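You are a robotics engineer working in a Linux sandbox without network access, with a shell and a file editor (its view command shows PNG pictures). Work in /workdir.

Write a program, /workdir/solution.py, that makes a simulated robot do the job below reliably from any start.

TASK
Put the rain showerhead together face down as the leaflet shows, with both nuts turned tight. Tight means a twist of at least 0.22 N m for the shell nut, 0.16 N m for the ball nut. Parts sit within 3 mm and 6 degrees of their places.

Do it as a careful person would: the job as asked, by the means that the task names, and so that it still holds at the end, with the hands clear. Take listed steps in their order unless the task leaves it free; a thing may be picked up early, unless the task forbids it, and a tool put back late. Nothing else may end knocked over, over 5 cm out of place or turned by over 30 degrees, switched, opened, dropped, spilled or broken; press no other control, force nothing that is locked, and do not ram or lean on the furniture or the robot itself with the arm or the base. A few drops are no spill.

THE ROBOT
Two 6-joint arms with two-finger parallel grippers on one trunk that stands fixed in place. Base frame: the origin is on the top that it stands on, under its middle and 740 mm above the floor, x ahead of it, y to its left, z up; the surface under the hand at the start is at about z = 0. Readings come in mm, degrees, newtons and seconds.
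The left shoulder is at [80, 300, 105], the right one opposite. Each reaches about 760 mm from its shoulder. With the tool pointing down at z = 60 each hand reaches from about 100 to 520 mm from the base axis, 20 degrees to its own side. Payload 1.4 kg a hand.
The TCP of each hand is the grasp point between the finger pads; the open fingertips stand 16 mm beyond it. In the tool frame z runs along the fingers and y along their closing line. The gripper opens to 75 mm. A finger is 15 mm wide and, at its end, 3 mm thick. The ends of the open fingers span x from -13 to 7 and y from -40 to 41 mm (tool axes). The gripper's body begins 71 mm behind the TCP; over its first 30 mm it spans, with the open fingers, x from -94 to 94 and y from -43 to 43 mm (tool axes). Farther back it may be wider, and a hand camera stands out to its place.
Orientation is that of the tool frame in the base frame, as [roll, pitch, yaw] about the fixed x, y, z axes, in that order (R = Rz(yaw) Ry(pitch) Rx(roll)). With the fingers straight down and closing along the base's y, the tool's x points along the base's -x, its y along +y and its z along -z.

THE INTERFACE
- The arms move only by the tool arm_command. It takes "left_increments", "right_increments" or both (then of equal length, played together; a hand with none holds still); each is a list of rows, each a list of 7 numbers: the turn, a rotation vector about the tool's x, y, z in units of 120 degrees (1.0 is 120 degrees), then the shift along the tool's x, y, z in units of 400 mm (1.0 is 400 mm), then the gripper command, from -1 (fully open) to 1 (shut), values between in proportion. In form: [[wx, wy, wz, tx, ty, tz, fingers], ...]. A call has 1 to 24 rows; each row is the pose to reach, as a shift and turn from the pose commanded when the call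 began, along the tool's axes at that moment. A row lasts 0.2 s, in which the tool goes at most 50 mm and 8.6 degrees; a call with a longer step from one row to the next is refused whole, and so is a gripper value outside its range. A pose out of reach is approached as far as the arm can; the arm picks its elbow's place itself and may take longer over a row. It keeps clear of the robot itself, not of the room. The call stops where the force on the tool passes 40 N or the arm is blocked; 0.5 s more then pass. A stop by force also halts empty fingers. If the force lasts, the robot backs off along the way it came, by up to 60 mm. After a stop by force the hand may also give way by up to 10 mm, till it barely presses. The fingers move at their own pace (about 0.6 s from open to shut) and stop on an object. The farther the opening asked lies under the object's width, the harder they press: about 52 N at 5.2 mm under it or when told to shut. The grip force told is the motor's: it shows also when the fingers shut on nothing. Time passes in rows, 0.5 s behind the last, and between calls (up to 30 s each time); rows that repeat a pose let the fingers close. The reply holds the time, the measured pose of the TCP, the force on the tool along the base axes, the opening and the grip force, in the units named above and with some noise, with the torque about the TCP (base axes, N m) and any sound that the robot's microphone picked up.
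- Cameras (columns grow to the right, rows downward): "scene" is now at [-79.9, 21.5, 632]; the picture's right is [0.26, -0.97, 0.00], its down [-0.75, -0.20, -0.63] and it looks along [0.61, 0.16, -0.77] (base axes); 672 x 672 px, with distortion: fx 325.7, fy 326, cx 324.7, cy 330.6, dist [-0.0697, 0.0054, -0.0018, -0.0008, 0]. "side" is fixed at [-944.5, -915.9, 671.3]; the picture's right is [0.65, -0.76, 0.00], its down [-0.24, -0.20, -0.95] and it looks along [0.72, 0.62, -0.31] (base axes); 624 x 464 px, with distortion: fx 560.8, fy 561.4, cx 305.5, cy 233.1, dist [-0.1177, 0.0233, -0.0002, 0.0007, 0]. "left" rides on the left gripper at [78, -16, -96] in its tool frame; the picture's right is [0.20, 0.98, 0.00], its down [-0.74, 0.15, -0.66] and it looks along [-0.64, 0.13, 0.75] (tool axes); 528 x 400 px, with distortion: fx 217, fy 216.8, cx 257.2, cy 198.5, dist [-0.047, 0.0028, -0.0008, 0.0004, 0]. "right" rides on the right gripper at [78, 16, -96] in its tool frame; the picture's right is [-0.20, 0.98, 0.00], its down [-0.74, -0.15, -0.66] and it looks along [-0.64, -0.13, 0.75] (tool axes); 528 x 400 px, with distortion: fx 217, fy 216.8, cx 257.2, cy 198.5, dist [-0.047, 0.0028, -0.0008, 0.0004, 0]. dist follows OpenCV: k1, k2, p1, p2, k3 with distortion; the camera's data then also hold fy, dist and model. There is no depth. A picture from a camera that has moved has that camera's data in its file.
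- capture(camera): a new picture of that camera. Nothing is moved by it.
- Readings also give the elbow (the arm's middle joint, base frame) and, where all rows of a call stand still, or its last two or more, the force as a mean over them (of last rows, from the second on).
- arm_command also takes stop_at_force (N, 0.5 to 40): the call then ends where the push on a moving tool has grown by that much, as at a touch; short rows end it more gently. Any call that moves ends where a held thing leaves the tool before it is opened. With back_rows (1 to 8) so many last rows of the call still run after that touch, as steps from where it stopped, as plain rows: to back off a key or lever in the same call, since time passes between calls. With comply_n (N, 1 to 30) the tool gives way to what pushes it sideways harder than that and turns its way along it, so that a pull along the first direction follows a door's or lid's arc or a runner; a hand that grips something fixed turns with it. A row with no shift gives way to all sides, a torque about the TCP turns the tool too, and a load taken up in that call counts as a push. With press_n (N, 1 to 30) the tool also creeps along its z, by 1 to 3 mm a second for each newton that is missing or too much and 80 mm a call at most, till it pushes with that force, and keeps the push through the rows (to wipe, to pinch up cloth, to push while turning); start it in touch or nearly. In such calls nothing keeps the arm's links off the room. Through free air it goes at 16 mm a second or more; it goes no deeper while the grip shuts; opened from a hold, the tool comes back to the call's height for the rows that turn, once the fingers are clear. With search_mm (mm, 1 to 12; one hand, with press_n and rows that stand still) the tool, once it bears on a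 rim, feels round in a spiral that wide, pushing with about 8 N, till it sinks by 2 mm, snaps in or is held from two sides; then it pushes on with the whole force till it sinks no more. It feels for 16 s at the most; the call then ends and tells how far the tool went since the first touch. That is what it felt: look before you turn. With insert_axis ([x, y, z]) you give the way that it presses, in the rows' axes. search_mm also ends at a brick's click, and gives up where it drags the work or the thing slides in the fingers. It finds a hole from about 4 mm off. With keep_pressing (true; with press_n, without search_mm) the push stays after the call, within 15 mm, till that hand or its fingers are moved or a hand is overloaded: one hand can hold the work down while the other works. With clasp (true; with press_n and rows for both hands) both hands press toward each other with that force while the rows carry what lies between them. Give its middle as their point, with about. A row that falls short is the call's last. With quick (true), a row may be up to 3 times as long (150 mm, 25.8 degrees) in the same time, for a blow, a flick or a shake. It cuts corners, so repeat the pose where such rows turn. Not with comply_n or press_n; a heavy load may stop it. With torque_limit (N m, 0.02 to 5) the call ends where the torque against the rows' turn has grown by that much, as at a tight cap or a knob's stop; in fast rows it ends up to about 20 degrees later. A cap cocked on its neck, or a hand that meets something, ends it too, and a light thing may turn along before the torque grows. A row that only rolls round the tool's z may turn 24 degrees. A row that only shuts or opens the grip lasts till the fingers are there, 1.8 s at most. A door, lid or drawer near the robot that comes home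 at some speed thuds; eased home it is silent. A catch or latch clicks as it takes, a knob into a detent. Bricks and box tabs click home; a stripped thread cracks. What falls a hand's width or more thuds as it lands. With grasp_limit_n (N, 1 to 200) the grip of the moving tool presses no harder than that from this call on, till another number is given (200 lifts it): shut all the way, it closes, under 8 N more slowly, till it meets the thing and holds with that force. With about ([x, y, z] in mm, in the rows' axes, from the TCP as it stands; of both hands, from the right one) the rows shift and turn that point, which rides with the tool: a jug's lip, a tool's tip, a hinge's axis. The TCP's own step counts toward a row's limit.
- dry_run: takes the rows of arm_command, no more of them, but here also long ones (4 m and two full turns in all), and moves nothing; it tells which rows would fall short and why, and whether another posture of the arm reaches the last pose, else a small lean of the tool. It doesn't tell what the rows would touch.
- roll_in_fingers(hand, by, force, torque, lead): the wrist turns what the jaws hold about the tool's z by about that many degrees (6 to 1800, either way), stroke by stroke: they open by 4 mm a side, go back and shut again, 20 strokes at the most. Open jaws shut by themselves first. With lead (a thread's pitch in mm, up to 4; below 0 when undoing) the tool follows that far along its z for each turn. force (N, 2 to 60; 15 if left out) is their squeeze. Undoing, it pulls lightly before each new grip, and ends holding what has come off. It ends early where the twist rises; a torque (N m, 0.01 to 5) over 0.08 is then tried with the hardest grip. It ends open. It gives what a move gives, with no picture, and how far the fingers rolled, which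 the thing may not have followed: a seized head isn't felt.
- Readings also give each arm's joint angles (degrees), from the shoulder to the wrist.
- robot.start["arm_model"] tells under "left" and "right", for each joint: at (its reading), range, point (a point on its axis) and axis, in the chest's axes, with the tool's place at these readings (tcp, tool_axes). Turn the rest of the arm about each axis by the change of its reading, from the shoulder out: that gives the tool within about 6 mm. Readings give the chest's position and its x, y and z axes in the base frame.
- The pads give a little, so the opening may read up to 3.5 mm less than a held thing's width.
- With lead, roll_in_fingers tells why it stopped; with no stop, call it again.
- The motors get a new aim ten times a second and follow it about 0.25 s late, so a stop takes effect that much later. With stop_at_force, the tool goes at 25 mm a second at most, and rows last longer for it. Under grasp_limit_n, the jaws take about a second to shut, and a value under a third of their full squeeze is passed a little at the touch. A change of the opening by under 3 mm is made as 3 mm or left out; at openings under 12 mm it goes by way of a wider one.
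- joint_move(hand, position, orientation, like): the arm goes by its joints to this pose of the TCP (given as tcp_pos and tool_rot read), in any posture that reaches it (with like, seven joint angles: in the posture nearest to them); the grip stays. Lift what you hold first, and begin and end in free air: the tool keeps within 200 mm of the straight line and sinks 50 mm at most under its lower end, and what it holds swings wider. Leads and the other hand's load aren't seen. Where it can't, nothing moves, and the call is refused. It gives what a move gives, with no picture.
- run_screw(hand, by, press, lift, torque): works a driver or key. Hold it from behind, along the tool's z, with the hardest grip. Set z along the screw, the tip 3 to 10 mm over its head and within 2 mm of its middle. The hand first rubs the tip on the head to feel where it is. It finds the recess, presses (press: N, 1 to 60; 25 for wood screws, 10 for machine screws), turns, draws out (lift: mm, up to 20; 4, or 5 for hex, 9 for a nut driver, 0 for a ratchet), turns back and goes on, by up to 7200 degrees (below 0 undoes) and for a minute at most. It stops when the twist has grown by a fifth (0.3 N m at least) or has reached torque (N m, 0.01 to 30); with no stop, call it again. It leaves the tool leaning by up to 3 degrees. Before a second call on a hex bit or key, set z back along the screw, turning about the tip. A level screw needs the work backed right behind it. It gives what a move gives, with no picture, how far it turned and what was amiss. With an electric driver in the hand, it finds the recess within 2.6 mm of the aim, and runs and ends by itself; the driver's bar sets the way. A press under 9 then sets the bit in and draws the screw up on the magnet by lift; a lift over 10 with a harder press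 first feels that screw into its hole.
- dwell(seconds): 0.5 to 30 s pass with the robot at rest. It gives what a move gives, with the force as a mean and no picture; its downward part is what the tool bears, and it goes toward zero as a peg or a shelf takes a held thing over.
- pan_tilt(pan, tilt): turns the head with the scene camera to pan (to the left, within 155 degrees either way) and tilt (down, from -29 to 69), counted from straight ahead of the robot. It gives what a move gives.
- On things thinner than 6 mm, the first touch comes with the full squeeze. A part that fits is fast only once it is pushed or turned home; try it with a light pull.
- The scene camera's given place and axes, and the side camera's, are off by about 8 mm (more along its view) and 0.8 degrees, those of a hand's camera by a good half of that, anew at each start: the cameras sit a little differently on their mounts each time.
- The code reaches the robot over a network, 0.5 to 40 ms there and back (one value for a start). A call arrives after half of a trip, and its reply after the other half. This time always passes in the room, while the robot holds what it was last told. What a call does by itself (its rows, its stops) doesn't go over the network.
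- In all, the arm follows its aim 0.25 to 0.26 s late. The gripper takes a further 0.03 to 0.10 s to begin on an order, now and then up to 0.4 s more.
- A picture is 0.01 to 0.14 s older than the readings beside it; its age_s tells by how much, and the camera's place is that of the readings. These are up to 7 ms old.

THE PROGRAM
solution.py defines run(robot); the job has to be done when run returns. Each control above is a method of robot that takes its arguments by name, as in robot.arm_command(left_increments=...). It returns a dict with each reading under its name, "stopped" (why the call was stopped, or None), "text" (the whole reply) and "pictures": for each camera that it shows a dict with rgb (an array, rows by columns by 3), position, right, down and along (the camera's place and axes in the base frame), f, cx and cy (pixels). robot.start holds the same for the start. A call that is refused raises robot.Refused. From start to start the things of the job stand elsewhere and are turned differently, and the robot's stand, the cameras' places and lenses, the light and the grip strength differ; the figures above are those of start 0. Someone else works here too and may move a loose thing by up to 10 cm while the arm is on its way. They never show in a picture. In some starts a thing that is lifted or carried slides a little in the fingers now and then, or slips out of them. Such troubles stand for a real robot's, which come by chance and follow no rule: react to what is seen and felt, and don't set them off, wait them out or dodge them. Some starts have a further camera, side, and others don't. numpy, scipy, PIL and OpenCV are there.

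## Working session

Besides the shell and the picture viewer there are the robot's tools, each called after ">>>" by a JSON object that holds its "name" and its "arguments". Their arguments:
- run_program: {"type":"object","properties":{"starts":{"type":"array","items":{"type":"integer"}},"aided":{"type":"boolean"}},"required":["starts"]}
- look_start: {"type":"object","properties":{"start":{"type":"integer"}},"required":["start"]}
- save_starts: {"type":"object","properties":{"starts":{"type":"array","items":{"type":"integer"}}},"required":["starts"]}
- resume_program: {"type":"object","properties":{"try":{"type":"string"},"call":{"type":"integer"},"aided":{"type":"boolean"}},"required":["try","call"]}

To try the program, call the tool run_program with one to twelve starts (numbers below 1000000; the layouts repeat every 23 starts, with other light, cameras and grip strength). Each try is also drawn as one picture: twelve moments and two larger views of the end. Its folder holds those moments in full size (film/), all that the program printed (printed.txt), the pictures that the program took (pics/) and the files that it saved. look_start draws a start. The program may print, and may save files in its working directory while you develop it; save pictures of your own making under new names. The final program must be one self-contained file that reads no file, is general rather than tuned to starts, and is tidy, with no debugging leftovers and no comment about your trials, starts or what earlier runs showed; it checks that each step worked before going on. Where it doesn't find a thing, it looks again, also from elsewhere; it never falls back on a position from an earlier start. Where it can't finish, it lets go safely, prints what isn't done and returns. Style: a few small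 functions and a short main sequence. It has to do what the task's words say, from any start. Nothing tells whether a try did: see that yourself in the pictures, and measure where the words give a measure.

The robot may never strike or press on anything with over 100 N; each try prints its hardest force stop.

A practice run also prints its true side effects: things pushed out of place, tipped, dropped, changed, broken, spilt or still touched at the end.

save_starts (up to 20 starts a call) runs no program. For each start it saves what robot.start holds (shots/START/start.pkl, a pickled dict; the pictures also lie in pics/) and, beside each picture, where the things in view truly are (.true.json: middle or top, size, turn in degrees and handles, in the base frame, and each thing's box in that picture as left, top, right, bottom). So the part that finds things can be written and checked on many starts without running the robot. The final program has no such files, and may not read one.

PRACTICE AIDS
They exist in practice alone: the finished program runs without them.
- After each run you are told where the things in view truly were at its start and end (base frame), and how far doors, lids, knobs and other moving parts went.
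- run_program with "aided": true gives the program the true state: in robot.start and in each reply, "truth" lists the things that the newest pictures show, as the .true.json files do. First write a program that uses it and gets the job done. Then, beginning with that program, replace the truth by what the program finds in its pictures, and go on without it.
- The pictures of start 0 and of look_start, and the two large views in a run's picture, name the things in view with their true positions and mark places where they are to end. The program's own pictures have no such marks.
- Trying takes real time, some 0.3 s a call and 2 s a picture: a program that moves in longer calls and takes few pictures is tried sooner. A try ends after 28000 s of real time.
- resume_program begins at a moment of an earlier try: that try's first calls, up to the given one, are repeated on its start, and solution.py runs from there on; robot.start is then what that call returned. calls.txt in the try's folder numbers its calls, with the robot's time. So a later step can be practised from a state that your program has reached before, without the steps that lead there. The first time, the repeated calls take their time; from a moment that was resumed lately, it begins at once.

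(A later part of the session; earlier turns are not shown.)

```bash
cd /workdir && cat src/e_*.py src/g_*.py
```

```text
from d_world import *

# -------------------------------------------------------------------- arms

FRICTION = np.array([0.4, 0.38, 0.55, 0.75, 0.6, 0.6])    # how far a joint trails its aim
BINDING = np.array([0, 0.08, 0.08, 0.5, 0.5, 0.5])        # and how much farther for each N m
STIFFNESS = np.repeat([1.4, 0.175], 3)                    # N m for each degree short of its aim
OFFSET = np.array([0.7, 0.7, 1.0, 3.5, 2.0, 4.0])         # how far its zero may be out
SAG = np.array([0, 0.04, 0.04, 0.35, 0.7, 0.3])           # how far it gives for each N m
BACKLASH = np.array([0.11, 0.04, 0, 0.05, 0.09, 0.09])
WANDER = np.array([0.08, 0.06, 0.06, 0.1, 0.1, 0.1])      # what these leave unexplained
FIXTURES = [(0, 0, 30, 700), (0, 0, 55, 60)] + [(x, y, 72, 150) for x, y, _ in BASES.values()]


class Trouble(Exception):
    """A step did not work out."""


def camera_pose(data):
    U, _, V = np.linalg.svd(np.array([data["right"], data["down"], data["along"]], float).T)
    return pose(data["position"], U @ V)


def eased(start, end, pace=1.0):
    """A path between two sets of joint angles that starts and ends gently."""
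    distance = norm(forward(end)[:3, 3] - forward(start)[:3, 3])
    count = int(max(distance / 40, np.abs(end - start).max() / 9, norm(difference(forward(start), forward(end))[3:]) / 10) / pace) + 2
    return [start + (end - start) * (1 - np.cos(np.pi * (k + 1) / count)) / 2 for k in range(count)]


class Arm(Body):
    """An arm; as a body it is the tool frame, where it truly is."""

    def __init__(self, world, robot, hand):
        self.robot, self.hand, self.base = robot, hand, BASES[hand]
        self.inward = -np.sign(self.base[1])
        foot = Body(world, pose(self.base, turn([0.15, -0.9, 0])), [12, 8, 5, 0.3, 0.4, 0.1])
        super().__init__(world, np.eye(4), np.r_[OFFSET, SAG / 2 + 0.02, [0.04] * 6, WANDER], foot)
        self.errors = np.array([np.zeros(6), SAG, -BACKLASH, np.zeros(6)])
        self.lead = np.array([-FRICTION, FRICTION])
        self.q = self.aim = self.angles(robot.start)
        self.side, self.fingers, self.load = np.zeros(6), -1.0, None
        self.read(robot.start)
        mount = inverse(pose(self.base) @ forward(self.q)) @ camera_pose(robot.start["pictures"][hand])
        self.camera = Body(world, mount, [3.5, 3.5, 7, 0.35, 0.35, 0.35], self)
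        world.arms.append(self)

    def angles(self, reply):
        R = Rotation.from_euler("xyz", reply[self.hand + "_tool_rot"], degrees=True).as_matrix()
        return joints_for(pose(reply[self.hand + "_tcp_pos"] - self.base, R))

    def read(self, reply):
        q = self.angles(reply)
        kept = 0.95 * np.exp(-np.abs(q - self.q) / 15)
        scale = np.ones(len(self.world.spread))
        scale[self.slot][-6:] = kept
        self.world.spread *= np.outer(scale, scale)
        self.errors[3] *= kept
        self.loosen(np.r_[np.zeros(18), WANDER * np.sqrt(1 - kept ** 2)])
        self.side, self.q = self.causes(q)[2], q
        self.gap, self.squeeze = reply[self.hand + "_finger_gap"], reply[self.hand + "_gripper_force"]
        self.adjust(np.zeros(24))

    def causes(self, q):
        return np.array([np.ones(6), gravity_torques(q), np.clip(self.side + (q - self.q) / 0.2, -1, 1), np.ones(6)])

    def true_angles(self, q):
        return q + np.sum(self.errors * self.causes(q), axis=0)

    def adjust(self, change):
        self.errors += change.reshape(4, 6)
        self.T = forward(self.true_angles(self.q))

    def freedom(self):
        q = self.true_angles(self.q)
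        J = np.array([difference(self.T, forward(q + step)) for step in np.eye(6) * 0.01]).T * 100
        return np.hstack([J * cause for cause in self.causes(self.q)])

    def pose_at(self, q):
        return self.parent.T @ forward(self.true_angles(q))

    def joints_to(self, T):
        wanted = joints_for(inverse(self.parent.T) @ T)
        q = wanted - (self.true_angles(self.q) - self.q)
        return q + wanted - self.true_angles(q)

    def look(self, *parts):
        """Takes a picture and learns from the parts; gives those that were found."""
        self.picture = Picture(self.robot.capture(camera=self.hand)["pictures"][self.hand])
        return self.world.observe(self.picture, self.camera, parts)

    def room(self, T, gap=None, ignore=()):
        """The least distance from the hand at T, and what it holds, to anything else."""
        balls = gripper_balls(self.gap if gap is None else gap)
        if self.load:
            rim = apply(self.load.T, circle(self.load.shape.radius * 0.9, 0)[:, :3])
            balls = np.vstack([balls, np.c_[rim, np.zeros(len(rim))]])
        centres, radii = apply(T, balls[:, :3]), balls[:, 3]
        posts = list(FIXTURES)
        for part in self.world.parts:
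            if part.known and part not in ignore and not part.hangs_from(self):
                x, y, z = part.position()
                posts += [(x, y, radius, z + height) for radius, height in part.shape.tiers]
        posts = np.array(posts)
        beside, above = norm(centres[:, None, :2] - posts[:, :2]) - posts[:, 2], centres[:, 2:] - posts[:, 3]
        gaps = [np.maximum(beside, above).min(1) - radii, centres[:, 2] - radii + 25 * (balls[:, 2] > -40)]
        for other in self.world.arms:
            if other is not self and other not in ignore:
                theirs = gripper_balls(other.gap)
                gaps.append((norm(centres[:, None] - apply(other.pose(), theirs[:, :3])) - theirs[:, 3]).min(1) - radii)
        return np.min(gaps)

    def call(self, control, **arguments):
        reply = getattr(self.robot, control)(**arguments)
        for arm in self.world.arms:
            arm.read(reply)
        return reply

    def set_aim(self, aim):
        """Aims at joint angles outright, whatever the arm was aiming at before."""
        T = pose(self.base) @ forward(aim)
        angles = Rotation.from_matrix(T[:3, :3]).as_euler("xyz", degrees=True)
        self.call("joint_move", hand=self.hand, position=T[:3, 3].tolist(), orientation=angles.tolist())
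        self.aim = aim

    def play(self, aims, **options):
        aims = np.clip(aims, JOINT_LOW, JOINT_HIGH)
        for chunk in np.array_split(aims, (len(aims) + 23) // 24):
            steps = np.array([difference(forward(self.aim), forward(q)) for q in chunk])
            rows = np.c_[steps[:, 3:] / 120, steps[:, :3] / 400, np.full(len(steps), self.fingers)]
            reply = self.call("arm_command", **{self.hand + "_increments": rows.tolist()}, **options)
            self.aim = chunk[-1]
            if reply["stopped"] or "out of reach" in reply["text"]:
                self.set_aim(self.q)
                raise Trouble(f"the {self.hand} arm stopped: {reply['stopped'] or 'out of reach'}")

    def led(self, q, sides):
        """The aim that takes the joints to q when they come from these sides."""
        return q + self.lead.mean(0) + sides * (np.ptp(self.lead, axis=0) / 2 + BINDING * np.abs(gravity_torques(q)))

    def follow(self, path, free=True):
        """Goes through joint angles, leading each joint by its friction; in free air that is learnt anew."""
        path = np.vstack([self.q, path])
        steps = np.diff(path, axis=0)
        sides = np.sign(steps) * (np.ptp(path, axis=0) > 0.25)
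        aims = [self.led(path[0], 0.6 * sides[0]), *map(self.led, path[1:], sides)]
        self.play(aims + aims[-1:], quick=True)
        if free:
            trail = self.aim - self.q - np.outer([-1, 1], BINDING * np.abs(gravity_torques(self.q)))
            moved = self.q - path[-min(len(path), 5)]
            self.lead += 0.3 * (trail - self.lead) * [moved < -0.3, moved > 0.3]
            self.lead = np.array([np.minimum(self.lead[0], trail[0] + 0.2), np.maximum(self.lead[1], trail[1] - 0.2)])

    def straight(self, T, pace=12.0, free=True):
        start = self.pose()
        change = difference(start, T)
        count = int(max(norm(change[:3]) / pace, norm(change[3:]) / 6)) + 2
        self.follow([self.joints_to(nudged(start, change * (k + 1) / count)) for k in range(count)], free)

    def lifted(self, q, height):
        """Joint angles with the TCP at least that high: straight above, or else by leaning back."""
        T = forward(q)
        rise = height - T[2, 3]
        if rise < 5:
            return q
        above = joints_for(raised(T, rise))
        if spare_travel(above) > 3 and above[2] > 25:
            return above
        return self.lifted(q - [0, 4, 0, 1, 0, 0], height)

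    def travel(self, T):
        """Goes to T over whatever is in the way."""
        goal = self.joints_to(T)
        needed = min(18, self.room(self.pose()) - 2, self.room(T) - 2)
        for height in (0, 75, 110, 145, 180, 215):
            stops = [self.q, self.lifted(self.q, height), self.lifted(goal, height), goal]
            legs = [(a, b) for a, b in zip(stops, stops[1:]) if a is not b]
            if all(self.room(self.pose_at(q)) >= needed for a, b in legs
                   for q in np.linspace(a, b, 2 * len(eased(a, b)))):
                break
        self.follow([q for a, b in legs for q in eased(a, b, 0.5 if self.load else 1)])

    def wrist_correction(self, T, point):
        """The turns of shoulder, wrist pitch and wrist yaw that take a point of the tool to where T has it."""
        here = apply(self.pose(), point)
        q = self.true_angles(self.q)
        J = np.array([apply(self.parent.T @ forward(q + 0.1 * np.eye(6)[j]), point) - here for j in (1, 3, 4)]).T * 10
        turns = np.linalg.solve(J, apply(T, point) - here)
        return turns, turns * norm(J.T)

    def poise(self, T, point, height, tolerance):
        """Waits that high over T, so that the shoulder alone brings the point down on its place.

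        A joint can't creep: for a small correction it backs away and comes again."""
        for attempt in range(8):
            turns, misses = self.wrist_correction(T, point)
            goal = self.joints_to(T) - [0, height * turns[0] / misses[0], 0, 0, 0, 0]
            askew = np.abs(difference(self.pose(), self.pose_at(goal))[3:]).max()
            if askew > 1.5 or abs(misses[0] - height) > 0.6 * height or norm(misses[1:]) > 5:
                self.straight(self.pose_at(goal))
                continue
            change = np.r_[0, 0, 0, turns[1:] * (np.abs(misses[1:]) > tolerance), 0]
            if not change.any():
                break
            back = [self.q - 0.6 * np.sign(change) * (np.abs(change) < 0.5)]
            self.follow([(self.q + back[0]) / 2, back[0], (back[0] + self.q + change) / 2, self.q + change])

    def dip(self, T, point, beyond=0.0):
        """Lowers the shoulder till the point is as low as T has it, or beyond; gives the height left."""
        turns, misses = self.wrist_correction(T, point)
        change = np.r_[0, turns[0] * (1 + beyond / misses[0]), 0, 0, 0, 0]
        self.follow([self.q + change * share for share in (0.4, 0.75, 1)], free=not beyond)
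        return (apply(self.pose(), point) - apply(T, point))[2]

    def pressing(self, q, point, force):
        """The aim at which a point of the tool, held up at q, presses down with that force."""
        heights = [apply(self.pose_at(q + step), point)[2] for step in np.eye(7, 6)]
        return q - force * np.degrees(np.subtract(heights[:6], heights[6])) / 1000 / STIFFNESS

    def press(self, T, point, force):
        """Goes straight down to T, presses there and eases off; gives the height left."""
        self.straight(T, 5, free=False)
        self.play(np.linspace(self.aim, self.pressing(self.joints_to(T), point, force), 6)[[1, 2, 3, 4, 5, 5]])
        left = (apply(self.pose(), point) - apply(T, point))[2]
        self.play(np.linspace(self.aim, self.q, 4)[1:])
        return left

    def open(self, gap=75.0):
        self.fingers = 1 - min(gap, 75) / 37.5
        self.play([self.aim] * 2)

    def shut(self, force):
        self.fingers = 1.0
        self.play([self.aim] * 3, grasp_limit_n=force)
from e_arm import *

# ---------------------------------------------------------------- handling

WORK_SPOT = np.array([230.0, 0.0, 0.0])
LOOSE = 1e3

# How a part is held: its width there, the height of the fingertips, the force,
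# how much wider the fingers open for it, and how far beside its axis they close.
Grip = namedtuple("Grip", "width height force play beside", defaults=(20, 0))
GRIPS = {
    "face plate": Grip(26, 50, 45), "jet ring": Grip(48, 3, 6), "nozzle pad": Grip(12.5, 10.5, 6),
    "spreader disc": Grip(39.7, 5.5, 30), "stem seal": Grip(7, 3.5, 10, 10, 15.4), "back shell": Grip(42, 25, 40),
    "shell nut": Grip(42, 2.5, 30), "flow limiter": Grip(18, 6, 15), "ball seat": Grip(25.8, 2, 10),
    "ball joint": Grip(20.6, 23, 25), "ball nut": Grip(35, 8, 30), "inlet strainer": Grip(19, 9.5, 15),
}

SOFTNESS = {"jet ring": 0.003, "nozzle pad": 0.009}


def other_arm(arm):
    return next(each for each in arm.world.arms if each is not arm)


def nearer_arm(world, position):
    return min(world.arms, key=lambda arm: norm(position - arm.base))


def rest(arm):
    facing = -5 * arm.inward
    T = pointing(arm.base + heading(facing) * 190 + UP * 140, facing, 10)
    if norm(T[:3, 3] - arm.position()) > 20:
        arm.travel(T)


def watch(arm, target, distance=150):
    """Points an idle hand's camera at the target from the side."""
    facing = 80 * arm.inward
    T = pointing(target * [1, 1, 0] - heading(facing) * distance + UP * (0.6 * target[2] + 65), facing, 38)
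    if norm(T[:3, 3] - arm.position()) > 15:
        arm.travel(T)


def calibrate_mount(arm):
    """Finds how the camera sits on the hand from the outline of the fingers, held up against the room."""
    facing = 15 * arm.inward
    arm.follow(eased(arm.q, joints_for(pointing(heading(facing) * 230 + UP * 330, facing, 65))))
    for depths in (np.arange(-18, 19, 3), [0]):
        arm.look()
        expected, H = arm.seen_from(arm.camera)
        spread = H @ arm.world.spread @ H.T
        marks = mirrored(FINGER_EDGES + np.eye(7)[1] * arm.gap / 2)
        tries = [arm.picture.slide(raised(expected, depth), marks, spread) for depth in depths]
        found = arm.picture.refine(max(tries, key=lambda each: each[1])[0], marks, expected, spread)
        if found.agreement > 0.6:
            arm.world.learn(arm, arm.camera, found.T, found.information, found.tug)


def awkwardness(arm, T, gap=None, ignore=()):
    """How near the pose is to the joints' ends or to other things; over 100 it won't do."""
    q = arm.joints_to(T)
    spare = min(spare_travel(q), (q[2] - 15) / 5)
    if spare < 1:
        return 1000 - spare
    room = arm.room(T, gap, ignore)
    return 3 * max(8 - spare, 0) + 3 * max(10 - room, 0) + 100 * (room < 0) + abs(q[5]) / 10 + abs(q[4]) / 5


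def grasp_pose(part, facing, lean):
    """The tool pose that holds an upright part, and the point of the tool that lies on its axis."""
    pinch = TIP + [lean / 12, GRIPS[part.name].beside, 0]
    height = GRIPS[part.name][1] + (5.7 - pinch[0]) * np.sin(np.radians(lean))
    return pointing(part.position() + UP * height, facing, lean) @ pose(-pinch), pinch


def choose_grasp(arm, part, leans, later=lambda held: 0):
    """The facing and lean that suit best, here and where the part goes later, with what they cost."""
    gap, options = GRIPS[part.name].width + GRIPS[part.name].play, []
    for lean in leans:
        for twist in range(-105, 106, 15):
            facing = bearing(part.position() - arm.base) + twist
            T = grasp_pose(part, facing, lean)[0]
            cost = awkwardness(arm, T, gap, [part]) + abs(lean - leans[0]) / 2
            options.append((cost + (later(inverse(T) @ part.pose()) if cost < 100 else 1000), facing, lean))
    return min(options)


def neighbours(part, count=4):
    others = [each for each in part.world.parts if each.known and each.parent is None and each is not part]
    return sorted(others, key=lambda each: norm(each.position() - part.position()))[:count]


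def pick(arm, part, facing, lean):
    width, _, force, play, _ = GRIPS[part.name]
    arm.fingers = -1.0
    T = grasp_pose(part, facing, lean)[0]
    arm.travel(arm.pose_at(arm.lifted(arm.joints_to(T), part.position()[2] + part.shape.height + 45)))
    arm.look(*neighbours(part) * int(arm.q[2] > 55))
    arm.fingers = 1 - (width + play) / 37.5
    for tolerance in (3, 1):
        part.loosen([3, 3, 0.5, 0, 0, 1])
        if not arm.world.observe(arm.picture, arm.camera, [part]):
            raise Trouble(f"the {part.name} is not where it was")
        T, pinch = grasp_pose(part, facing, lean)
        arm.poise(T, pinch, 6, tolerance)
        if tolerance > 1:
            arm.look()
    for _ in range(3):
        if arm.dip(raised(T, -0.7), pinch) < 2.2:
            break
    arm.shut(force)
    if not -7 < arm.gap - width < 1.5:
        raise Trouble(f"the fingers did not close on the {part.name}")
    part.attach(arm)
    arm.load = part
    part.loosen([1, 1, 0.5, 1.5, 1.5, 2])
    part.squash = SOFTNESS.get(part.name, 0) * arm.squeeze
    is_centred(arm, part)
    arm.follow(eased(arm.q, arm.lifted(arm.q, arm.T[2, 3] + 35)))
    if not arm.look(part):
        raise Trouble(f"the {part.name} is not in the hand")


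def is_centred(arm, part):
    """Takes in that the fingers have brought the part's axis midway between them."""
    contact, across = UP * (GRIPS[part.name][1] + 3), part.T[1, :3]
    slope = np.r_[across, np.radians(np.cross(contact, across))] / 0.4
    arm.world.learn(part, arm, part.T, np.outer(slope, slope), -slope * (apply(part.T, contact)[1] - GRIPS[part.name].beside) / 0.4)


def let_go(arm, parent=None):
    part, arm.load = arm.load, None
    part.attach(parent)
    part.squash = 0.0
    arm.open(GRIPS[part.name].width + 0.7 * GRIPS[part.name].play)
    part.loosen([1, 1, 1, 1.5, 1.5, 2])


def set_down(arm, position, facing):
    """Sets what the hand holds on the table."""
    part = arm.load
    turned = facing - bearing(-inverse(part.T)[:3, 0])
    T = upright(position, turned) @ inverse(part.T)
    arm.travel(raised(T, 30))
    arm.poise(T, part.T[:3, 3], 6, 5)
    arm.dip(T, part.T[:3, 3], beyond=2)
    let_go(arm)
    lies_flat(part)
    arm.follow(eased(arm.q, arm.lifted(arm.q, part.shape.height + 45)))
    if not arm.look(part):
        raise Trouble(f"the {part.name} did not stay where it was put")


def lies_flat(part):
    part.assume(None, upright(part.position() * [1, 1, 0], bearing(part.T[:3, 0])), [LOOSE, LOOSE, 0.1, 0.05, 0.05, LOOSE])


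def best_turn(arm, held, places, turns):
    """The cost and the turn on the plate at which a part, held like this, is best brought to these places."""
    world = arm.world

    def cost(turned, place):
        T = upright((0, 0, 0), turned) @ pose(place) @ inverse(held)
        balls = gripper_balls(25)
        centres = apply(T, balls[:, :3])
        to_stem = (np.maximum(norm(centres[:, :2]) - 13, centres[:, 2] - 76) - balls[:, 3]).min() if place[0] else 99
        return awkwardness(arm, world.plate.pose() @ T, 30, world.parts + world.arms) + 15 * max(5 - to_stem, 0)

    return min((max(cost(turned, place) for place in places), turned) for turned in turns)


def insert(arm, turned, mouth, depth, tolerance=0.3):
    """Brings the held part to the mouth of its place and that deep into it."""
    part, plate, helper = arm.load, arm.world.plate, other_arm(arm)
    fitted = [each for each in arm.world.parts if each.parent is plate]

    def target():
        return plate.pose() @ upright((0, 0, 0), turned) @ pose(mouth) @ inverse(part.T), part.T[:3, 3]

    for attempt in range(6):
        arm.poise(*target(), 4, 3)
        for each in (arm, helper):
            each.look(plate, part, *fitted)
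        arm.poise(*target(), 4, tolerance)
        if arm.dip(*target(), beyond=depth + 2) < -min(depth - 1, 3):
            return
        plate.loosen([0.5, 0.5, 0, 0, 0, 0.5])
        part.loosen([0.3, 0.3, 0.3, 1, 1, 1])
    raise Trouble(f"the {part.name} would not go in")
```

```bash
cd /workdir && cat dev/h.py dev/x3.py dev/x4.py dev/x5.py dev/see.py dev/last.sh; cat solution.py
```

```text
"dev harness: tracing, truth comparison, checkpoints"
import os; os.environ['OMP_NUM_THREADS']=os.environ['OPENBLAS_NUM_THREADS']='1'
import sys,pickle,time,glob,traceback,types,numpy as np,cv2
sys.path[:0]=['/workdir/dev']
from rec import Rec
cv2.setNumThreads(1)
np.set_printoptions(precision=1,suppress=True,linewidth=200)
def source():
    import re
    return '\n'.join(re.sub(r'^from [a-z]_\w+ import \*\n','',open(f).read(),flags=re.M) for f in sorted(glob.glob('/workdir/src/?_*.py')))
def module(text=None):
    S=types.ModuleType('S'); sys.modules['S']=S; text=text or source(); f=os.path.abspath('S.py') if 'runs' in os.getcwd() else '/tmp/S.py'
    open(f,'w').write(text); exec(compile(text,f,'exec'),S.__dict__); return S
G=types.SimpleNamespace(depth=0,r=None,f=None,clock=0,truth={})
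def say(*a):
    print(f'{G.r.n:4d}{G.clock:5.0f} '+' '*G.depth+' '.join(map(short,a)),file=G.f,flush=True)
def short(a):
    if isinstance(a,np.ndarray): return str(a[:3,3] if a.shape==(4,4) else a if a.size<10 else '..')
    if isinstance(a,float): return f'{a:.2f}'
    if isinstance(a,(tuple,list)): return '('+','.join(map(short,a[:5]))+')'
    if hasattr(a,'hand'): return a.hand[0].upper()
    if hasattr(a,'name') and isinstance(a.name,str): return a.name.replace(' ','_')
    return str(a) if isinstance(a,(str,int,bool,type(None),np.bool_,np.integer)) else '.'
def trace(owner,name,before=False,extra=None):
    fn=getattr(owner,name,None)
    if fn is None: return
    def w(*a,**k):
        if before: say('>'+name,*a,*k.values())
        G.depth+=1; n=G.r.n
        try: r=fn(*a,**k)
        except Exception as e:
            G.depth-=1
            if not getattr(e,'told',0): say('!'+name,repr(e)); e.told=1
            raise
        G.depth-=1
        if not before or r is not None or extra: say(name,*([] if before else [*a,*k.values()]),'=',r,f'[{G.r.n-n}]',*(extra(*a,**k) if extra else []))
        return r
    setattr(owner,name,w)
def true(part):
    T=[t for t in G.r.truth or [] if t['name']==part.name]
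    if not T: return None
    c=part.pose()[:3]@np.r_[part.shape.middle,1]; return min(T,key=lambda t:np.linalg.norm(c-t['centre']))
def cmp(part):
    t=true(part); c=part.pose()[:3]@np.r_[part.shape.middle,1]; tilt=np.degrees(np.arccos(min(1,part.pose()[2,2])))
    return f"{part.name}: est {c} tilt {tilt:.1f}"+(f" true {np.array(t['centre']).astype(int)} y{t['yaw']:.0f} t{t['tilt']}" if t else '')
def hook(S,robot):
    r=G.r=Rec(robot); G.f=open('trace.txt','w'); G.S=S
    call=S.Arm.call
    def c(s,control,**k):
        G.reply=rep=call(s,control,**k); G.clock=rep['clock']
        for l in rep['text'].split('\n'):
            if not l.startswith(('left_','right_','clock','chest','head','left joints','right joints')): say('TEXT',l)
        return rep
    S.Arm.call=c
    follow=S.Arm.follow
    def fo(s,path,free=True,**k):
        q0,a0=s.q,s.aim; res=follow(s,path,free,**k)
        r.note('move',dict(hand=s.hand,q0=q0,a0=a0,path=np.array(path),aim=s.aim,q=s.q,free=free,load=s.load and s.load.name)); return res
    S.Arm.follow=fo
    match=S.World.match; G.ms=[]
    def m(s,pic,cam,part,*a,**k):
        f=match(s,pic,cam,part,*a,**k)
        if f: G.ms.append((part,f))
        return f
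    S.World.match=m
    observe=S.World.observe
    def o(s,pic,cam,parts,*a,**k):
        G.ms=[]; seen=observe(s,pic,cam,parts,*a,**k)
        if parts: say('look',cam.parent if hasattr(cam.parent,'hand') else 'S',*[f"{'' if p in seen else '#'}{p.name.split()[0][:2]}{p.name.split()[1][:4]}:{f.agreement:.2f}/{f.surprise:.0f}"+(f'/c{f.colour:.1f}' if f.colour<.8 else '') for p,f in G.ms])
        r.note('seen',[(p.name,p in seen,f.T,f.marks.astype(np.float32),f.agreement) for p,f in G.ms]); return seen
    S.World.observe=o
    trace(S.Arm,'poise',extra=lambda s,T,p,*a,**k:[s.wrist_correction(T,p)[1]])
    trace(S.Arm,'dip',extra=lambda s,T,p,*a,**k:[s.wrist_correction(T,p)[1],np.array(G.reply[s.hand+'_wrist_force']),cmp(s.load) if s.load else ''])
    trace(S.Arm,'press',extra=lambda s,T,p,*a,**k:[s.wrist_correction(T,p)[1],cmp(s.load) if s.load else ''])
    trace(S.Arm,'shut',extra=lambda s,f:[s.gap,G.reply[s.hand+'_gripper_force']])
    trace(S.Arm,'travel',extra=lambda s,T:[s.position()-T[:3,3]])
    for n in 'pick set_down insert calibrate_mount fit screw relocate fetch survey search drag verify press recover'.split(): trace(S,n,True)
    for n in 'choose_grasp'.split(): trace(S,n)
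    return r
def checkpoint(world,tag=''):
    class P(pickle.Pickler):
        def persistent_id(s,o): return 'robot' if o is G.r else 'none' if isinstance(o,G.S.Picture) else ('shape',[k for k,v in G.S.SHAPES.items() if v is o][0]) if isinstance(o,G.S.Shape) else None
    P(open(f'ck_{G.r.n}.pkl','wb')).dump(world); say('CHECKPOINT',G.r.n,tag)
def restore(f):
    class U(pickle.Unpickler):
        def persistent_load(s,i): return G.r if i=='robot' else None if i=='none' else sys.modules['S'].SHAPES[i[1]]
    if G.r: G.r.n=int(f.split('_')[-1][:-4])
    return U(open(f,'rb')).load()
def aided_world(S,r):
    w=S.World(); arms=[S.Arm(w,r,h) for h in S.BASES]; T=list(r.truth)
    def more():
        for t in r.truth:
            if not any(u['name']==t['name'] and (t['name']!='nozzle pad' or S.norm(np.subtract(u['centre'],t['centre']))<40) for u in T): T.append(t)
    for a in arms: a.set_aim(a.q-[0,4,0,0,0,0]); S.calibrate_mount(a); more()
    for a in arms: S.rest(a); a.look(); more()
    for t in T:
        p=S.Part(w,t['name']); p.known=True; w.parts.append(p); p.reset(S.upright(np.array(t['centre'])*[1,1,0],t['yaw']),[1,1,.1,.05,.05,2])
        if t['name']=='face plate': w.plate=p
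    for a in arms:
        for az,tw,lean,rad in ((40,-40,5,230),(25,50,20,260),(-15,20,0,230),(10,-50,20,280)):
            a.travel(S.pointing(a.base+S.heading(az*a.inward)*rad+S.UP*140,(az+tw)*a.inward,lean))
            a.look(*sorted([p for p in w.parts if S.norm(p.position()-a.camera.position())<480],key=lambda p:(p.shape.colour in(None,'black'),S.norm(p.position()-a.camera.position()))))
        S.rest(a); say(a,a.errors[0],a.parent.T[:3,3]-a.base)
    return w
def refresh(part):
    t=[t for t in G.r.truth if t['name']==part.name]
    if t and np.linalg.norm(np.subtract(t[0]['centre'][:2],part.position()[:2]))>15: part.reset(G.S.upright(np.array(t[0]['centre'])*[1,1,0],t[0]['yaw']),[1,1,.1,.05,.05,2]); say('refreshed',part)
from h import *
S=module(); globals().update({k:v for k,v in vars(S).items() if k[0]!='_' and k!='run'})
def fit(w,part,mouth,depth,seat,turns):
    arm=nearer_arm(w,part.position()); S.rest(other_arm(arm)); plate=w.plate; mouth=np.array(mouth,float); seat=np.array(seat,float)
    places=[mouth+UP*20,seat]
    cost,facing,lean=S.choose_grasp(arm,part,(0,15,25) if 'nut' in part.name else (15,0,25,35,45,55),lambda held:S.best_turn(arm,held,places,turns)[0])
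    S.pick(arm,part,facing,lean); say(cmp(part),'held',part.T[:3,3])
    c,turned=S.best_turn(arm,part.T,places,turns)
    at=lambda p:plate.pose()@upright((0,0,0),turned)@pose(p)@inverse(part.T)
    arm.travel(at(mouth+UP*20)); S.watch(other_arm(arm),plate.position()+mouth*UP,190 if part.name=='nozzle pad' else 150)
    arm.look(plate,part)
    S.insert(arm,turned,mouth,depth); say(cmp(plate))
    if mouth[2]-seat[2]>12:
        arm.straight(at(seat+UP*8),free=False); say(cmp(part)); other_arm(arm).look(plate,part)
    arm.dip(at(seat),part.T[:3,3],beyond=6); other_arm(arm).look(plate,part)
    S.let_go(arm,plate); part.loosen([0,0,2,0,0,0]); say(cmp(part))
    arm.straight(raised(arm.pose(),30)); arm.look(plate,part); other_arm(arm).look(plate,part); say('DONE',cmp(part),part.T[:3,3],cmp(plate))
    arm.straight(raised(arm.pose(),max(1,110-arm.position()[2])),25)
    checkpoint(w,part.name); return turned
def run(robot):
    r=hook(S,robot); ck=open('/workdir/dev/ck.txt').read().strip()
    w=restore(ck) if ck else aided_world(S,r); plate=w.plate
    P=lambda n:[p for p in w.parts if p.name==n and p.parent is not plate]
    if not ck: arm=nearer_arm(w,plate.position()); c,f,l=S.choose_grasp(arm,plate,(15,25,35)); S.pick(arm,plate,f,l); S.set_down(arm,WORK_SPOT,bearing(WORK_SPOT-arm.base)); say(cmp(plate)); checkpoint(w)
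    R=range(0,360,15)
    for p in P('jet ring'): fit(w,p,(0,0,76),8,(0,0,3),R)
    free=[a for a in range(0,360,60) if not any(p.name=='nozzle pad' and p.parent is plate and abs(wrap(bearing(p.T[:3,3])-a))<20 for p in w.parts)]
    for p in P('nozzle pad'): free.remove(fit(w,p,(48,0,9),4,(48,0,3),free))
    for p in P('spreader disc'): fit(w,p,(0,0,75),8,(0,0,11),range(0,360,60))
    for p in P('stem seal'): fit(w,p,(0,0,76),8,(0,0,25),R)
    for p in P('back shell'): fit(w,p,(0,0,56),8,(0,0,13),R)
    for p in P('shell nut'): fit(w,p,(0,0,76),8,(0,0,55),R)
from x3 import *
def run(robot):
    r=hook(S,robot); w=restore('/workdir/runs/035_start13/ck_690.pkl'); arm=w.arms[0]; plate=w.plate; o=w.arms[1]
    P=lambda n:[p for p in w.parts if p.name==n][0]; R=range(0,360,15); o.fingers=-1
    f0=bearing(plate.position()-arm.base)
    at=lambda tw,z:pointing(plate.position()*[1,1,0]+UP*z,f0+tw,0)@pose(-TIP)
    rest(o); part=arm.load
    def go(a,b,z,F=0):
        qs=[arm.joints_to(at(t,z)) for t in np.linspace(a,b,int(abs(a-b)/10)+2)]
        sides=np.sign(np.diff(qs,axis=0)); aims=[arm.led(q,s)+arm.pressing(q,TIP,F)-q for q,s in zip(qs[1:],sides)]
        arm.play(aims+aims[-1:],quick=True); t=true(part); p=true(plate)
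        say(b,apply(arm.pose(),TIP),'lag',(arm.aim-arm.q)[5],'Mz',G.reply['left_moment'][2],arm.gap,'nut',np.array(t['centre']).astype(int),int(t['yaw']),t['tilt'],'plate',np.array(p['centre'][:2]).astype(int),int(p['yaw']))
        return G.reply['left_moment'][2]
    tw=wrap(bearing(-arm.pose()[:3,0])-f0); z=apply(arm.pose(),TIP)[2]
    for k in range(14):
        while tw>-95:
            b=max(tw-100,-100); m=go(tw,b,z,4); tw=b
            if m>.25: break
        arm.open(50); z=true(part)['centre'][2]-4
        go(tw,100,z); tw=100; arm.shut(50); checkpoint(w)
        if m>.25: break
    for a,F in zip(range(100,-100,-12),(0,3,6,9,12,15,18,21,25,30,30,0)): go(a,a-12,z,F)
    S.let_go(arm,plate); arm.straight(at(-40,135)); plate.loosen([3,3,0,0,0,4]); arm.look(part,plate); say(cmp(part),cmp(plate),cmp(P('ball joint'))); checkpoint(w)
    S.watch=lambda a,t,d=0:a.travel(pointing([300,-200,170],45,40))
    part=P('inlet strainer'); fit(w,part,(0,0,121),2,(0,0,113),R); say(str(true(part)))
    arm.fingers=1-10/37.5; arm.travel(at(0,142)); arm.look(plate,part)
    arm.poise(at(0,part.position()[2]+part.shape.height),TIP,4,.7)
    for F in (8,20): arm.press(at(0,129),TIP,F); say(str(true(part)))
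    arm.straight(at(0,140)); rest(arm)
from x3 import *
def run(robot):
    r=hook(S,robot); w=World(); L,R=[Arm(w,r,h) for h in BASES]; rng=np.random.default_rng(1); out=[]
    for a in w.arms: a.set_aim(a.q-[0,4,0,0,0,0]); rest(a)
    for a,lean in ((L,0),(R,20),(L,45)):
        a.travel(pointing(a.base+heading(30*a.inward)*330+UP*125,30*a.inward,lean))
        for k in range(70):
            s=rng.choice([-1,1],2); A=rng.uniform(.6,2.6,2)*s*[1+lean/150,.8]
            q0=a.q; mid=a.led(q0,0*q0); d=np.r_[0,0,0,A,0]; T0=a.pose()
            a.play([mid,mid+d,mid],quick=True)
            out.append((lean,*A,*-a.wrist_correction(T0,TIP)[0][1:],*gravity_torques(q0)[3:5]))
        rest(a)
    np.save('/workdir/dev/pulse.npy',out)
"usage: see.py RUN n[:name] ... -> m1.png ; overlays of the fits in the pictures of these calls"
import sys; sys.path.insert(0,'/workdir/dev')
from h import *
from rec import load,pics
from plot import grid
S=module()
def crop(pic,fits,focus,size=400,pad=1.3,flip=True,dots=True):
    if focus:
        px=np.vstack([pic.marks(f[2],f[3])[0] for f in focus]); c=(px.min(0)+px.max(0))/2; z=size/(np.ptp(px,axis=0).max()*pad+10)
    else: c=pic.size/2; z=size/pic.size.max()
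    s=-z if flip else z
    M=np.array([[s,0,size/2-s*c[0]],[0,s,size/2-s*c[1]]])
    im=cv2.warpAffine((255*np.clip(pic.rgb[...,::-1]/255,0,1)**.7).astype(np.uint8),M,(size,size),flags=cv2.INTER_CUBIC)
    for f in fits if dots else []:
        for u in pic.marks(f[2],f[3])[0]@M[:,:2].T+M[:,2]: cv2.circle(im,tuple(np.int32(u*16)),14,(0,255,0) if f[1] else (0,0,255),-1,cv2.LINE_AA,4)
    return im
if __name__=='__main__':
    run=sys.argv[1]; run=run if '/' in run else sorted(glob.glob(f'/workdir/runs/*{run}' if '_' in run else f'/workdir/runs/*_start{run}'))[-1]
    opt=dict(a.split('=') for a in sys.argv[2:] if '=' in a); A=[(a+':').split(':')[:2] for a in sys.argv[2:] if '=' not in a]; N={int(a) for a,_ in A}
    P={p['n']:p for p in pics(run,lambda n,t,c:n in N)}; F={}
    for e in load(run):
        if e['name']=='seen': F.setdefault(e['n'],[]).extend(e['data'])
    ims=[]
    for n,name in A:
        p=P[int(n)]; fits=F.get(int(n),[]); pic=S.Picture(p['pic'])
        im=crop(pic,fits,[f for f in fits if name!='all' and name in f[0]],int(opt.get('size',400)),float(opt.get('pad',1.3)),p['cam']!='scene',int(opt.get('dots',1)))
        cv2.putText(im,f"{n} {p['cam']}",(3,15),0,.5,(0,255,255)); ims.append(im)
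    cv2.imwrite('/workdir/m1.png',grid(ims,min(len(ims),int(opt.get('n',4)))))
#!/bin/bash
# usage: last.sh [start] -> newest run folder
ls -d /workdir/runs/*_start${1:-*} | sort | tail -1
import sys; sys.path.insert(0,'/workdir/dev')
from x5 import run
```

```bash
cd /workdir && cat dev/selfc.py dev/rec.py dev/plot.py dev/geo.py; ls runs | tr '\n' ' '; ls shots/0 shots/0/pics; cat shots/0/pics/*scene*.true.json | head -c 1500; df -h /workdir | tail -1
```

```text
import sys; sys.path.insert(0,'/workdir/dev')
from h import *
import re
from scipy.optimize import least_squares
S=module(); globals().update({k:v for k,v in vars(S).items() if k[0]!='_'})
o=pickle.load(open('/workdir/dev/probe.pkl','rb')); B={'base':[],'pole':[],'arm':[]}; OK=[]; k=0
while k<len(o):
    h,qs,oa,oq,t=o[k]; k+=1
    if 'meet' not in t:
        if 'every' in t: OK+=[(q,oa) for q in qs[-6:]]
        continue
    h,qs,oa,oq,t=o[k]; k+=1
    m=re.search(r'row (\d+)',t); q=qs[int(m[1])-1] if m else qs[-1]; t=t if m else o[k-2][4]
    p=forward(q)[:3,3]; B['arm' if 'other arm' in t else 'base' if norm(p[:2])<norm((p+BASES[h])[:2]) else 'pole'].append((q,oa))
print({k:len(v) for k,v in B.items()})
FR=lambda q:pose(BASES['right'])@forward(q); FL=lambda q:pose(BASES['left'])@forward(q)
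if __name__=='__main__':
  rng=np.random.default_rng(0)
  for name in B:
    TR=np.array([FR(q) for q,_ in B[name]]); TL=np.array([FL(q) for _,q in B[name]])
    for n in (1,2,3):
        def res(x):
            s=x[:4*n].reshape(n,4); c=np.einsum('tij,nj->tni',TR[:,:3,:3],s[:,:3])+TR[:,None,:3,3]
            if name=='arm':
                d=np.einsum('tij,nj->tni',TL[:,:3,:3],s[:,:3]*[1,-1,1])+TL[:,None,:3,3]
                return (norm(c[:,:,None]-d[:,None])-s[:,3,None]-s[:,3]).min((1,2))
            return (norm(c[...,:2]-(BASES['right'][:2] if name=='base' else 0)-x[-2:]*0)-s[:,3]).min(1)
        best=min((least_squares(res,np.r_[(np.array([-20,0,-80,70])+rng.normal(size=(n,4))*[40,5,50,10]).ravel(),0,0],loss='soft_l1',f_scale=2,max_nfev=60) for _ in range(12)),key=lambda r:r.cost)
        print(name,n,best.x[:4*n].reshape(n,4).round().tolist(),np.percentile(best.fun,[2,16,84,98]))
"""dev only: wraps the robot and logs every call"""
import pickle, time
class Rec:
    def __init__(s,robot):
        s._r=robot; s.start=robot.start; s.Refused=robot.Refused; s.n=0; s.truth=robot.start.get('truth')
        s.f=open('calls.pkl','wb'); s.t0=time.time(); s.note('start',s._slim(robot.start))
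    def _slim(s,r):
        d={k:v for k,v in r.items() if k!='pictures'}
        d['pictures']={c:{k:v for k,v in p.items() if k!='rgb'} for c,p in r.get('pictures',{}).items()}
        return d
    def note(s,tag,data):
        pickle.dump(dict(n=s.n,name=tag,data=data,t=time.time()-s.t0),s.f); s.f.flush()
    def __getattr__(s,name):
        fn=getattr(s._r,name)
        def call(**kw):
            s.n+=1
            r=fn(**kw)
            if r.get('truth') is not None: s.truth=r['truth']
            s.note(name,dict(args=kw,reply=s._slim(r)))
            for p in r.get('pictures',{}).values(): p['n']=s.n
            return r
        return call
def load(run):
    out=[]
    with open(run+'/calls.pkl','rb') as f:
        while True:
            try: out.append(pickle.load(f))
            except (EOFError,pickle.UnpicklingError): return out
def pics(run,want=None):
    "pictures with the last readings before them"
    import cv2,glob,os
    files=sorted(glob.glob(run+'/pics/*.png'),key=lambda f:int(os.path.basename(f).split('_')[0])); files=[f for f in files if not os.path.basename(f).startswith('000_')]
    L=load(run); last=L[0]['data']; out=[]; hist=[last]; tag=None
    for e in L[1:]:
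        if e['name']=='tag': tag=e['data']
        if not isinstance(e['data'],dict) or 'reply' not in e['data']: continue
        r=e['data']['reply']
        if 'clock' in r: last=r; hist.append(r)
        if e['name']=='capture':
            c=e['data']['args']['camera']; p=dict(r['pictures'][c]); p['n']=e['n']
            f=files[len(out)]; assert c in os.path.basename(f)
            if want is None or want(e['n'],tag,c): p['rgb']=cv2.imread(f)[...,::-1].copy()
            out.append(dict(cam=c,pic=p,read=last,hist=hist[-12:],file=f,truth=r.get('truth'),n=e['n'],tag=tag))
    return out
import numpy as np, cv2
COL=[(255,80,0),(0,0,255),(0,160,0),(200,0,200),(0,160,200),(90,90,90)]
def plot(series,title='',w=600,h=260,dots=True,lines=True):
    im=np.full((h,w,3),255,np.uint8)
    xs=np.concatenate([s[0] for s in series]); ys=np.concatenate([s[1] for s in series])
    x0,x1,y0,y1=xs.min(),xs.max(),np.nanmin(ys),np.nanmax(ys); y1+=1e-9;x1+=1e-9
    f=lambda x,y:(int(45+(x-x0)/(x1-x0)*(w-55)),int(h-20-(y-y0)/(y1-y0)*(h-40)))
    def ticks(a,b):
        st=10**np.floor(np.log10((b-a)/3)); st*= 1 if (b-a)/st<8 else 2 if (b-a)/st<16 else 5
        return np.arange(np.ceil(a/st),np.floor(b/st)+1)*st
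    for y in ticks(y0,y1): cv2.line(im,f(x0,y),f(x1,y),(220,220,220)); cv2.putText(im,f'{y:.3g}',(2,f(x0,y)[1]+4),0,.38,(0,0,0))
    for x in ticks(x0,x1): cv2.line(im,f(x,y0),f(x,y1),(220,220,220)); cv2.putText(im,f'{x:.3g}',(f(x,y0)[0]-8,h-5),0,.38,(0,0,0))
    for (x,y),c in zip(series,COL*5):
        P=[f(a,b) for a,b in zip(x,y) if np.isfinite(b)]
        if lines: cv2.polylines(im,[np.array(P)],False,c,1,cv2.LINE_AA)
        if dots: [cv2.circle(im,p,2,c,-1) for p in P]
    cv2.putText(im,title,(50,13),0,.45,(0,0,0)); return im
def grid(ims,n):
    ims=list(ims)
    while len(ims)%n: ims.append(ims[0]*0)
    return np.vstack([np.hstack(ims[i:i+n]) for i in range(0,len(ims),n)])
"fits the float literals of one shape's source to the stored matches"
from cal1 import *
import re,glob,b_shapes
SRC='/workdir/src/b_shapes.py'
def span(src,name):
    m=re.search(rf'    "{name}": (.*),\n',src); f=re.fullmatch(r'(\w+)\(\)',m.group(1))
    if f:
        m=re.search(rf'def {f.group(1)}\(\):\n(?:    .*\n)+',src); return m.span(),lambda t:(exec(t,g:=dict(vars(b_shapes))),g[f.group(1)]())[1]
    return m.span(1),lambda t:eval(t,vars(b_shapes))
def fit(name,OBS,write,maxd=260):
    src=open(SRC).read(); (a,b),ev=span(src,name); text=src[a:b]
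    lits=sorted(set(re.findall(r'\d+\.\d+',text)),key=text.index); x0=np.array(lits,float); x=x0.copy()
    sub=lambda v:re.sub(r'\d+\.\d+',lambda m:v[lits.index(m.group(0))],text)
    make=lambda x:ev(sub([repr(float(v)) for v in x]))
    obs=sorted([(pic,m) for pic,k,m in OBS if k==name],key=lambda o:norm(o[1].final[:3,3])); obs=[o for i,o in enumerate(obs) if i<15 or norm(o[1].final[:3,3])<maxd][:70]
    Ts=[m.final for _,m in obs]; n=len(x); pcs=[Picture(p) for p,_ in obs]
    for it,reach in enumerate((3,3,2.5,2,2,1.5,1.5)):
        S=make(x); D=[make(x+d*1e-4) for d in np.eye(n)]; A=np.eye(n)/2**2; g=(x0-x)/2**2; ag=[]; rs=[]
        for i,((_,m),pic) in enumerate(zip(obs,pcs)):
            T=Ts[i]; eye=inverse(T)[:3,3]; M=S.outline(eye); Ms=[d.outline(eye) for d in D]
            if any(len(k)!=len(M) for k in Ms): continue
            keep=(norm(M[:,None,:3]-m.marks[None,:,:3]).min(1)<3.5)&~S.hides(M[:,:3],eye); M=M[keep]
            if len(M)<10: continue
            px,ac=pic.marks(T,M); off,cl=pic.offsets(px,ac,M[:,6],reach)
            pull=np.einsum('amk,mk->ma',[pic.project(apply(T,M[:,:3]+e))-px for e in np.eye(3)*.1],ac)*10
            J=np.c_[pull,np.radians(np.cross(M[:,:3],pull)),np.array([((k[keep,:3]-M[:,:3])*pull).sum(1)*1e4 for k in Ms]).T]
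            w=cl/(1+(off/(.33*reach))**2); W=J.T*w/(.3**2*(1+w.sum()/40)); N=W@J; t=W@off
            pr=np.diag(1/np.array([.4]*3+[.2]*3)**2); N[:6,:6]+=pr; t[:6]+=pr@difference(T,m.final)
            K=np.linalg.inv(N[:6,:6]); A+=N[6:,6:]-N[6:,:6]@K@N[:6,6:]; g+=t[6:]-N[6:,:6]@K@t[:6]
            rs.append((i,K,t[:6],N[:6,6:])); ag.append(np.mean(cl*(np.abs(off)<.8)))
        dx=np.linalg.solve(A,g); x+=dx
        for i,K,t,B in rs: Ts[i]=nudged(Ts[i],K@(t-B@dx))
        if it==0: a0=np.mean(ag)
    print(name,len(obs),f'{a0:.2f}->{np.mean(ag):.2f}',' '.join(f'{l}>{v:.2f}'+(f'(±{s:.1f})' if s>.15 else '') for l,v,s in zip(lits,x,np.sqrt(np.diag(np.linalg.inv(A))))),'dz',np.round(np.mean([difference(m.final,T)[2] for (_,m),T in zip(obs,Ts)]),2))
    if write:
        v=[]
        for k in x:
            k=round(k,1)
            while f'{k:.1f}' in v: k+=.1
            v.append(f'{k:.1f}')
        open(SRC,'w').write(src[:a]+sub(v)+src[b:])
if __name__=='__main__':
    OBS=[(o['pic'],k,m) for f in glob.glob('dev/cal_*.pkl') for o in pickle.load(open(f,'rb')) for k,m,ok in o['Ms'] if ok]
    for name in SHAPES:
        if len(sys.argv)<3 or any(k in name for k in sys.argv[2:]): fit(name,OBS,sys.argv[1]=='w')
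003_start0 004_start0 005_start0 006_start11 006_start2 007_start2 008_start2 009_start1 009_start10 009_start22 009_start3 009_start5 009_start8 010_start1 011_start13 012_start13 013_start13 014_start13 015_start13 016_start13 017_start13 018_start13 019_start13 020_start13 021_start13 022_start13 023_start13 024_start13 025_start13 026_start13 027_start13 028_start13 029_start13 030_start13 031_start13 032_start13 033_start13 034_start13 035_start13 036_start13 037_start13 038_start13 shots/0:
pics
start.pkl

shots/0/pics:
000_left.json
000_left.png
000_left.true.json
000_right.json
000_right.png
000_right.true.json
000_scene.json
000_scene.png
000_scene.true.json
000_side.json
000_side.png
000_side.true.json
{"time_s": 0.0, "things": [{"name": "face plate", "centre": [323.0, 190.0, 38.0], "size": [150.0, 150.0, 76.0], "yaw": -17.0, "tilt": 0, "foot_top_z": [0.0, 76.0], "box": [262, 329, 327, 385]}, {"name": "nozzle pad", "centre": [359.0, 17.0, 10.0], "size": [43.0, 67.0, 20.0], "yaw": -28.0, "tilt": 0, "foot_top_z": [0.0, 20.0], "box": [360, 348, 386, 370]}, {"name": "nozzle pad", "centre": [315.0, -261.0, 10.0], "size": [43.0, 67.0, 20.0], "yaw": -72.0, "tilt": 0, "foot_top_z": [0.0, 20.0], "box": [483, 389, 507, 419]}, {"name": "nozzle pad", "centre": [401.0, -191.0, 10.0], "size": [43.0, 67.0, 20.0], "yaw": 173.0, "tilt": 0, "foot_top_z": [0.0, 20.0], "box": [446, 355, 476, 375]}, {"name": "nozzle pad", "centre": [211.0, -181.0, 10.0], "size": [43.0, 67.0, 20.0], "yaw": -58.0, "tilt": 0, "foot_top_z": [0.0, 20.0], "box": [443, 423, 472, 456]}, {"name": "nozzle pad", "centre": [508.0, -92.0, 10.0], "size": [43.0, 67.0, 20.0], "yaw": 169.0, "tilt": 0, "foot_top_z": [0.0, 20.0], "box": [409, 314, 435, 332]}, {"name": "nozzle pad", "centre": [224.0, 28.0, 10.0], "size":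 [43.0, 67.0, 20.0], "yaw": -143.0, "tilt": 0, "foot_top_z": [0.0, 20.0], "box": [343, 399, 371, 424]}, {"name": "jet ring", "centre": [471.0, 76.0, 4.0], "size": [48.0, 48.0, 9.0], "yaw": -144.0, "tilt": 0, "foot_top_z": [0.0, 9.0], "box": [346, 311, 365, 328]}, {"name": "spreader disc", "centre": [208.0, 426.0, 7.0], "size": [138.0, 138.0, 14.0], "yaw": -156.0, "tilt": 0, "foot_top_z": [0.0, 14.0], "box": [148, 3/dev/vda        252G  2.5G   79G   3% /
```

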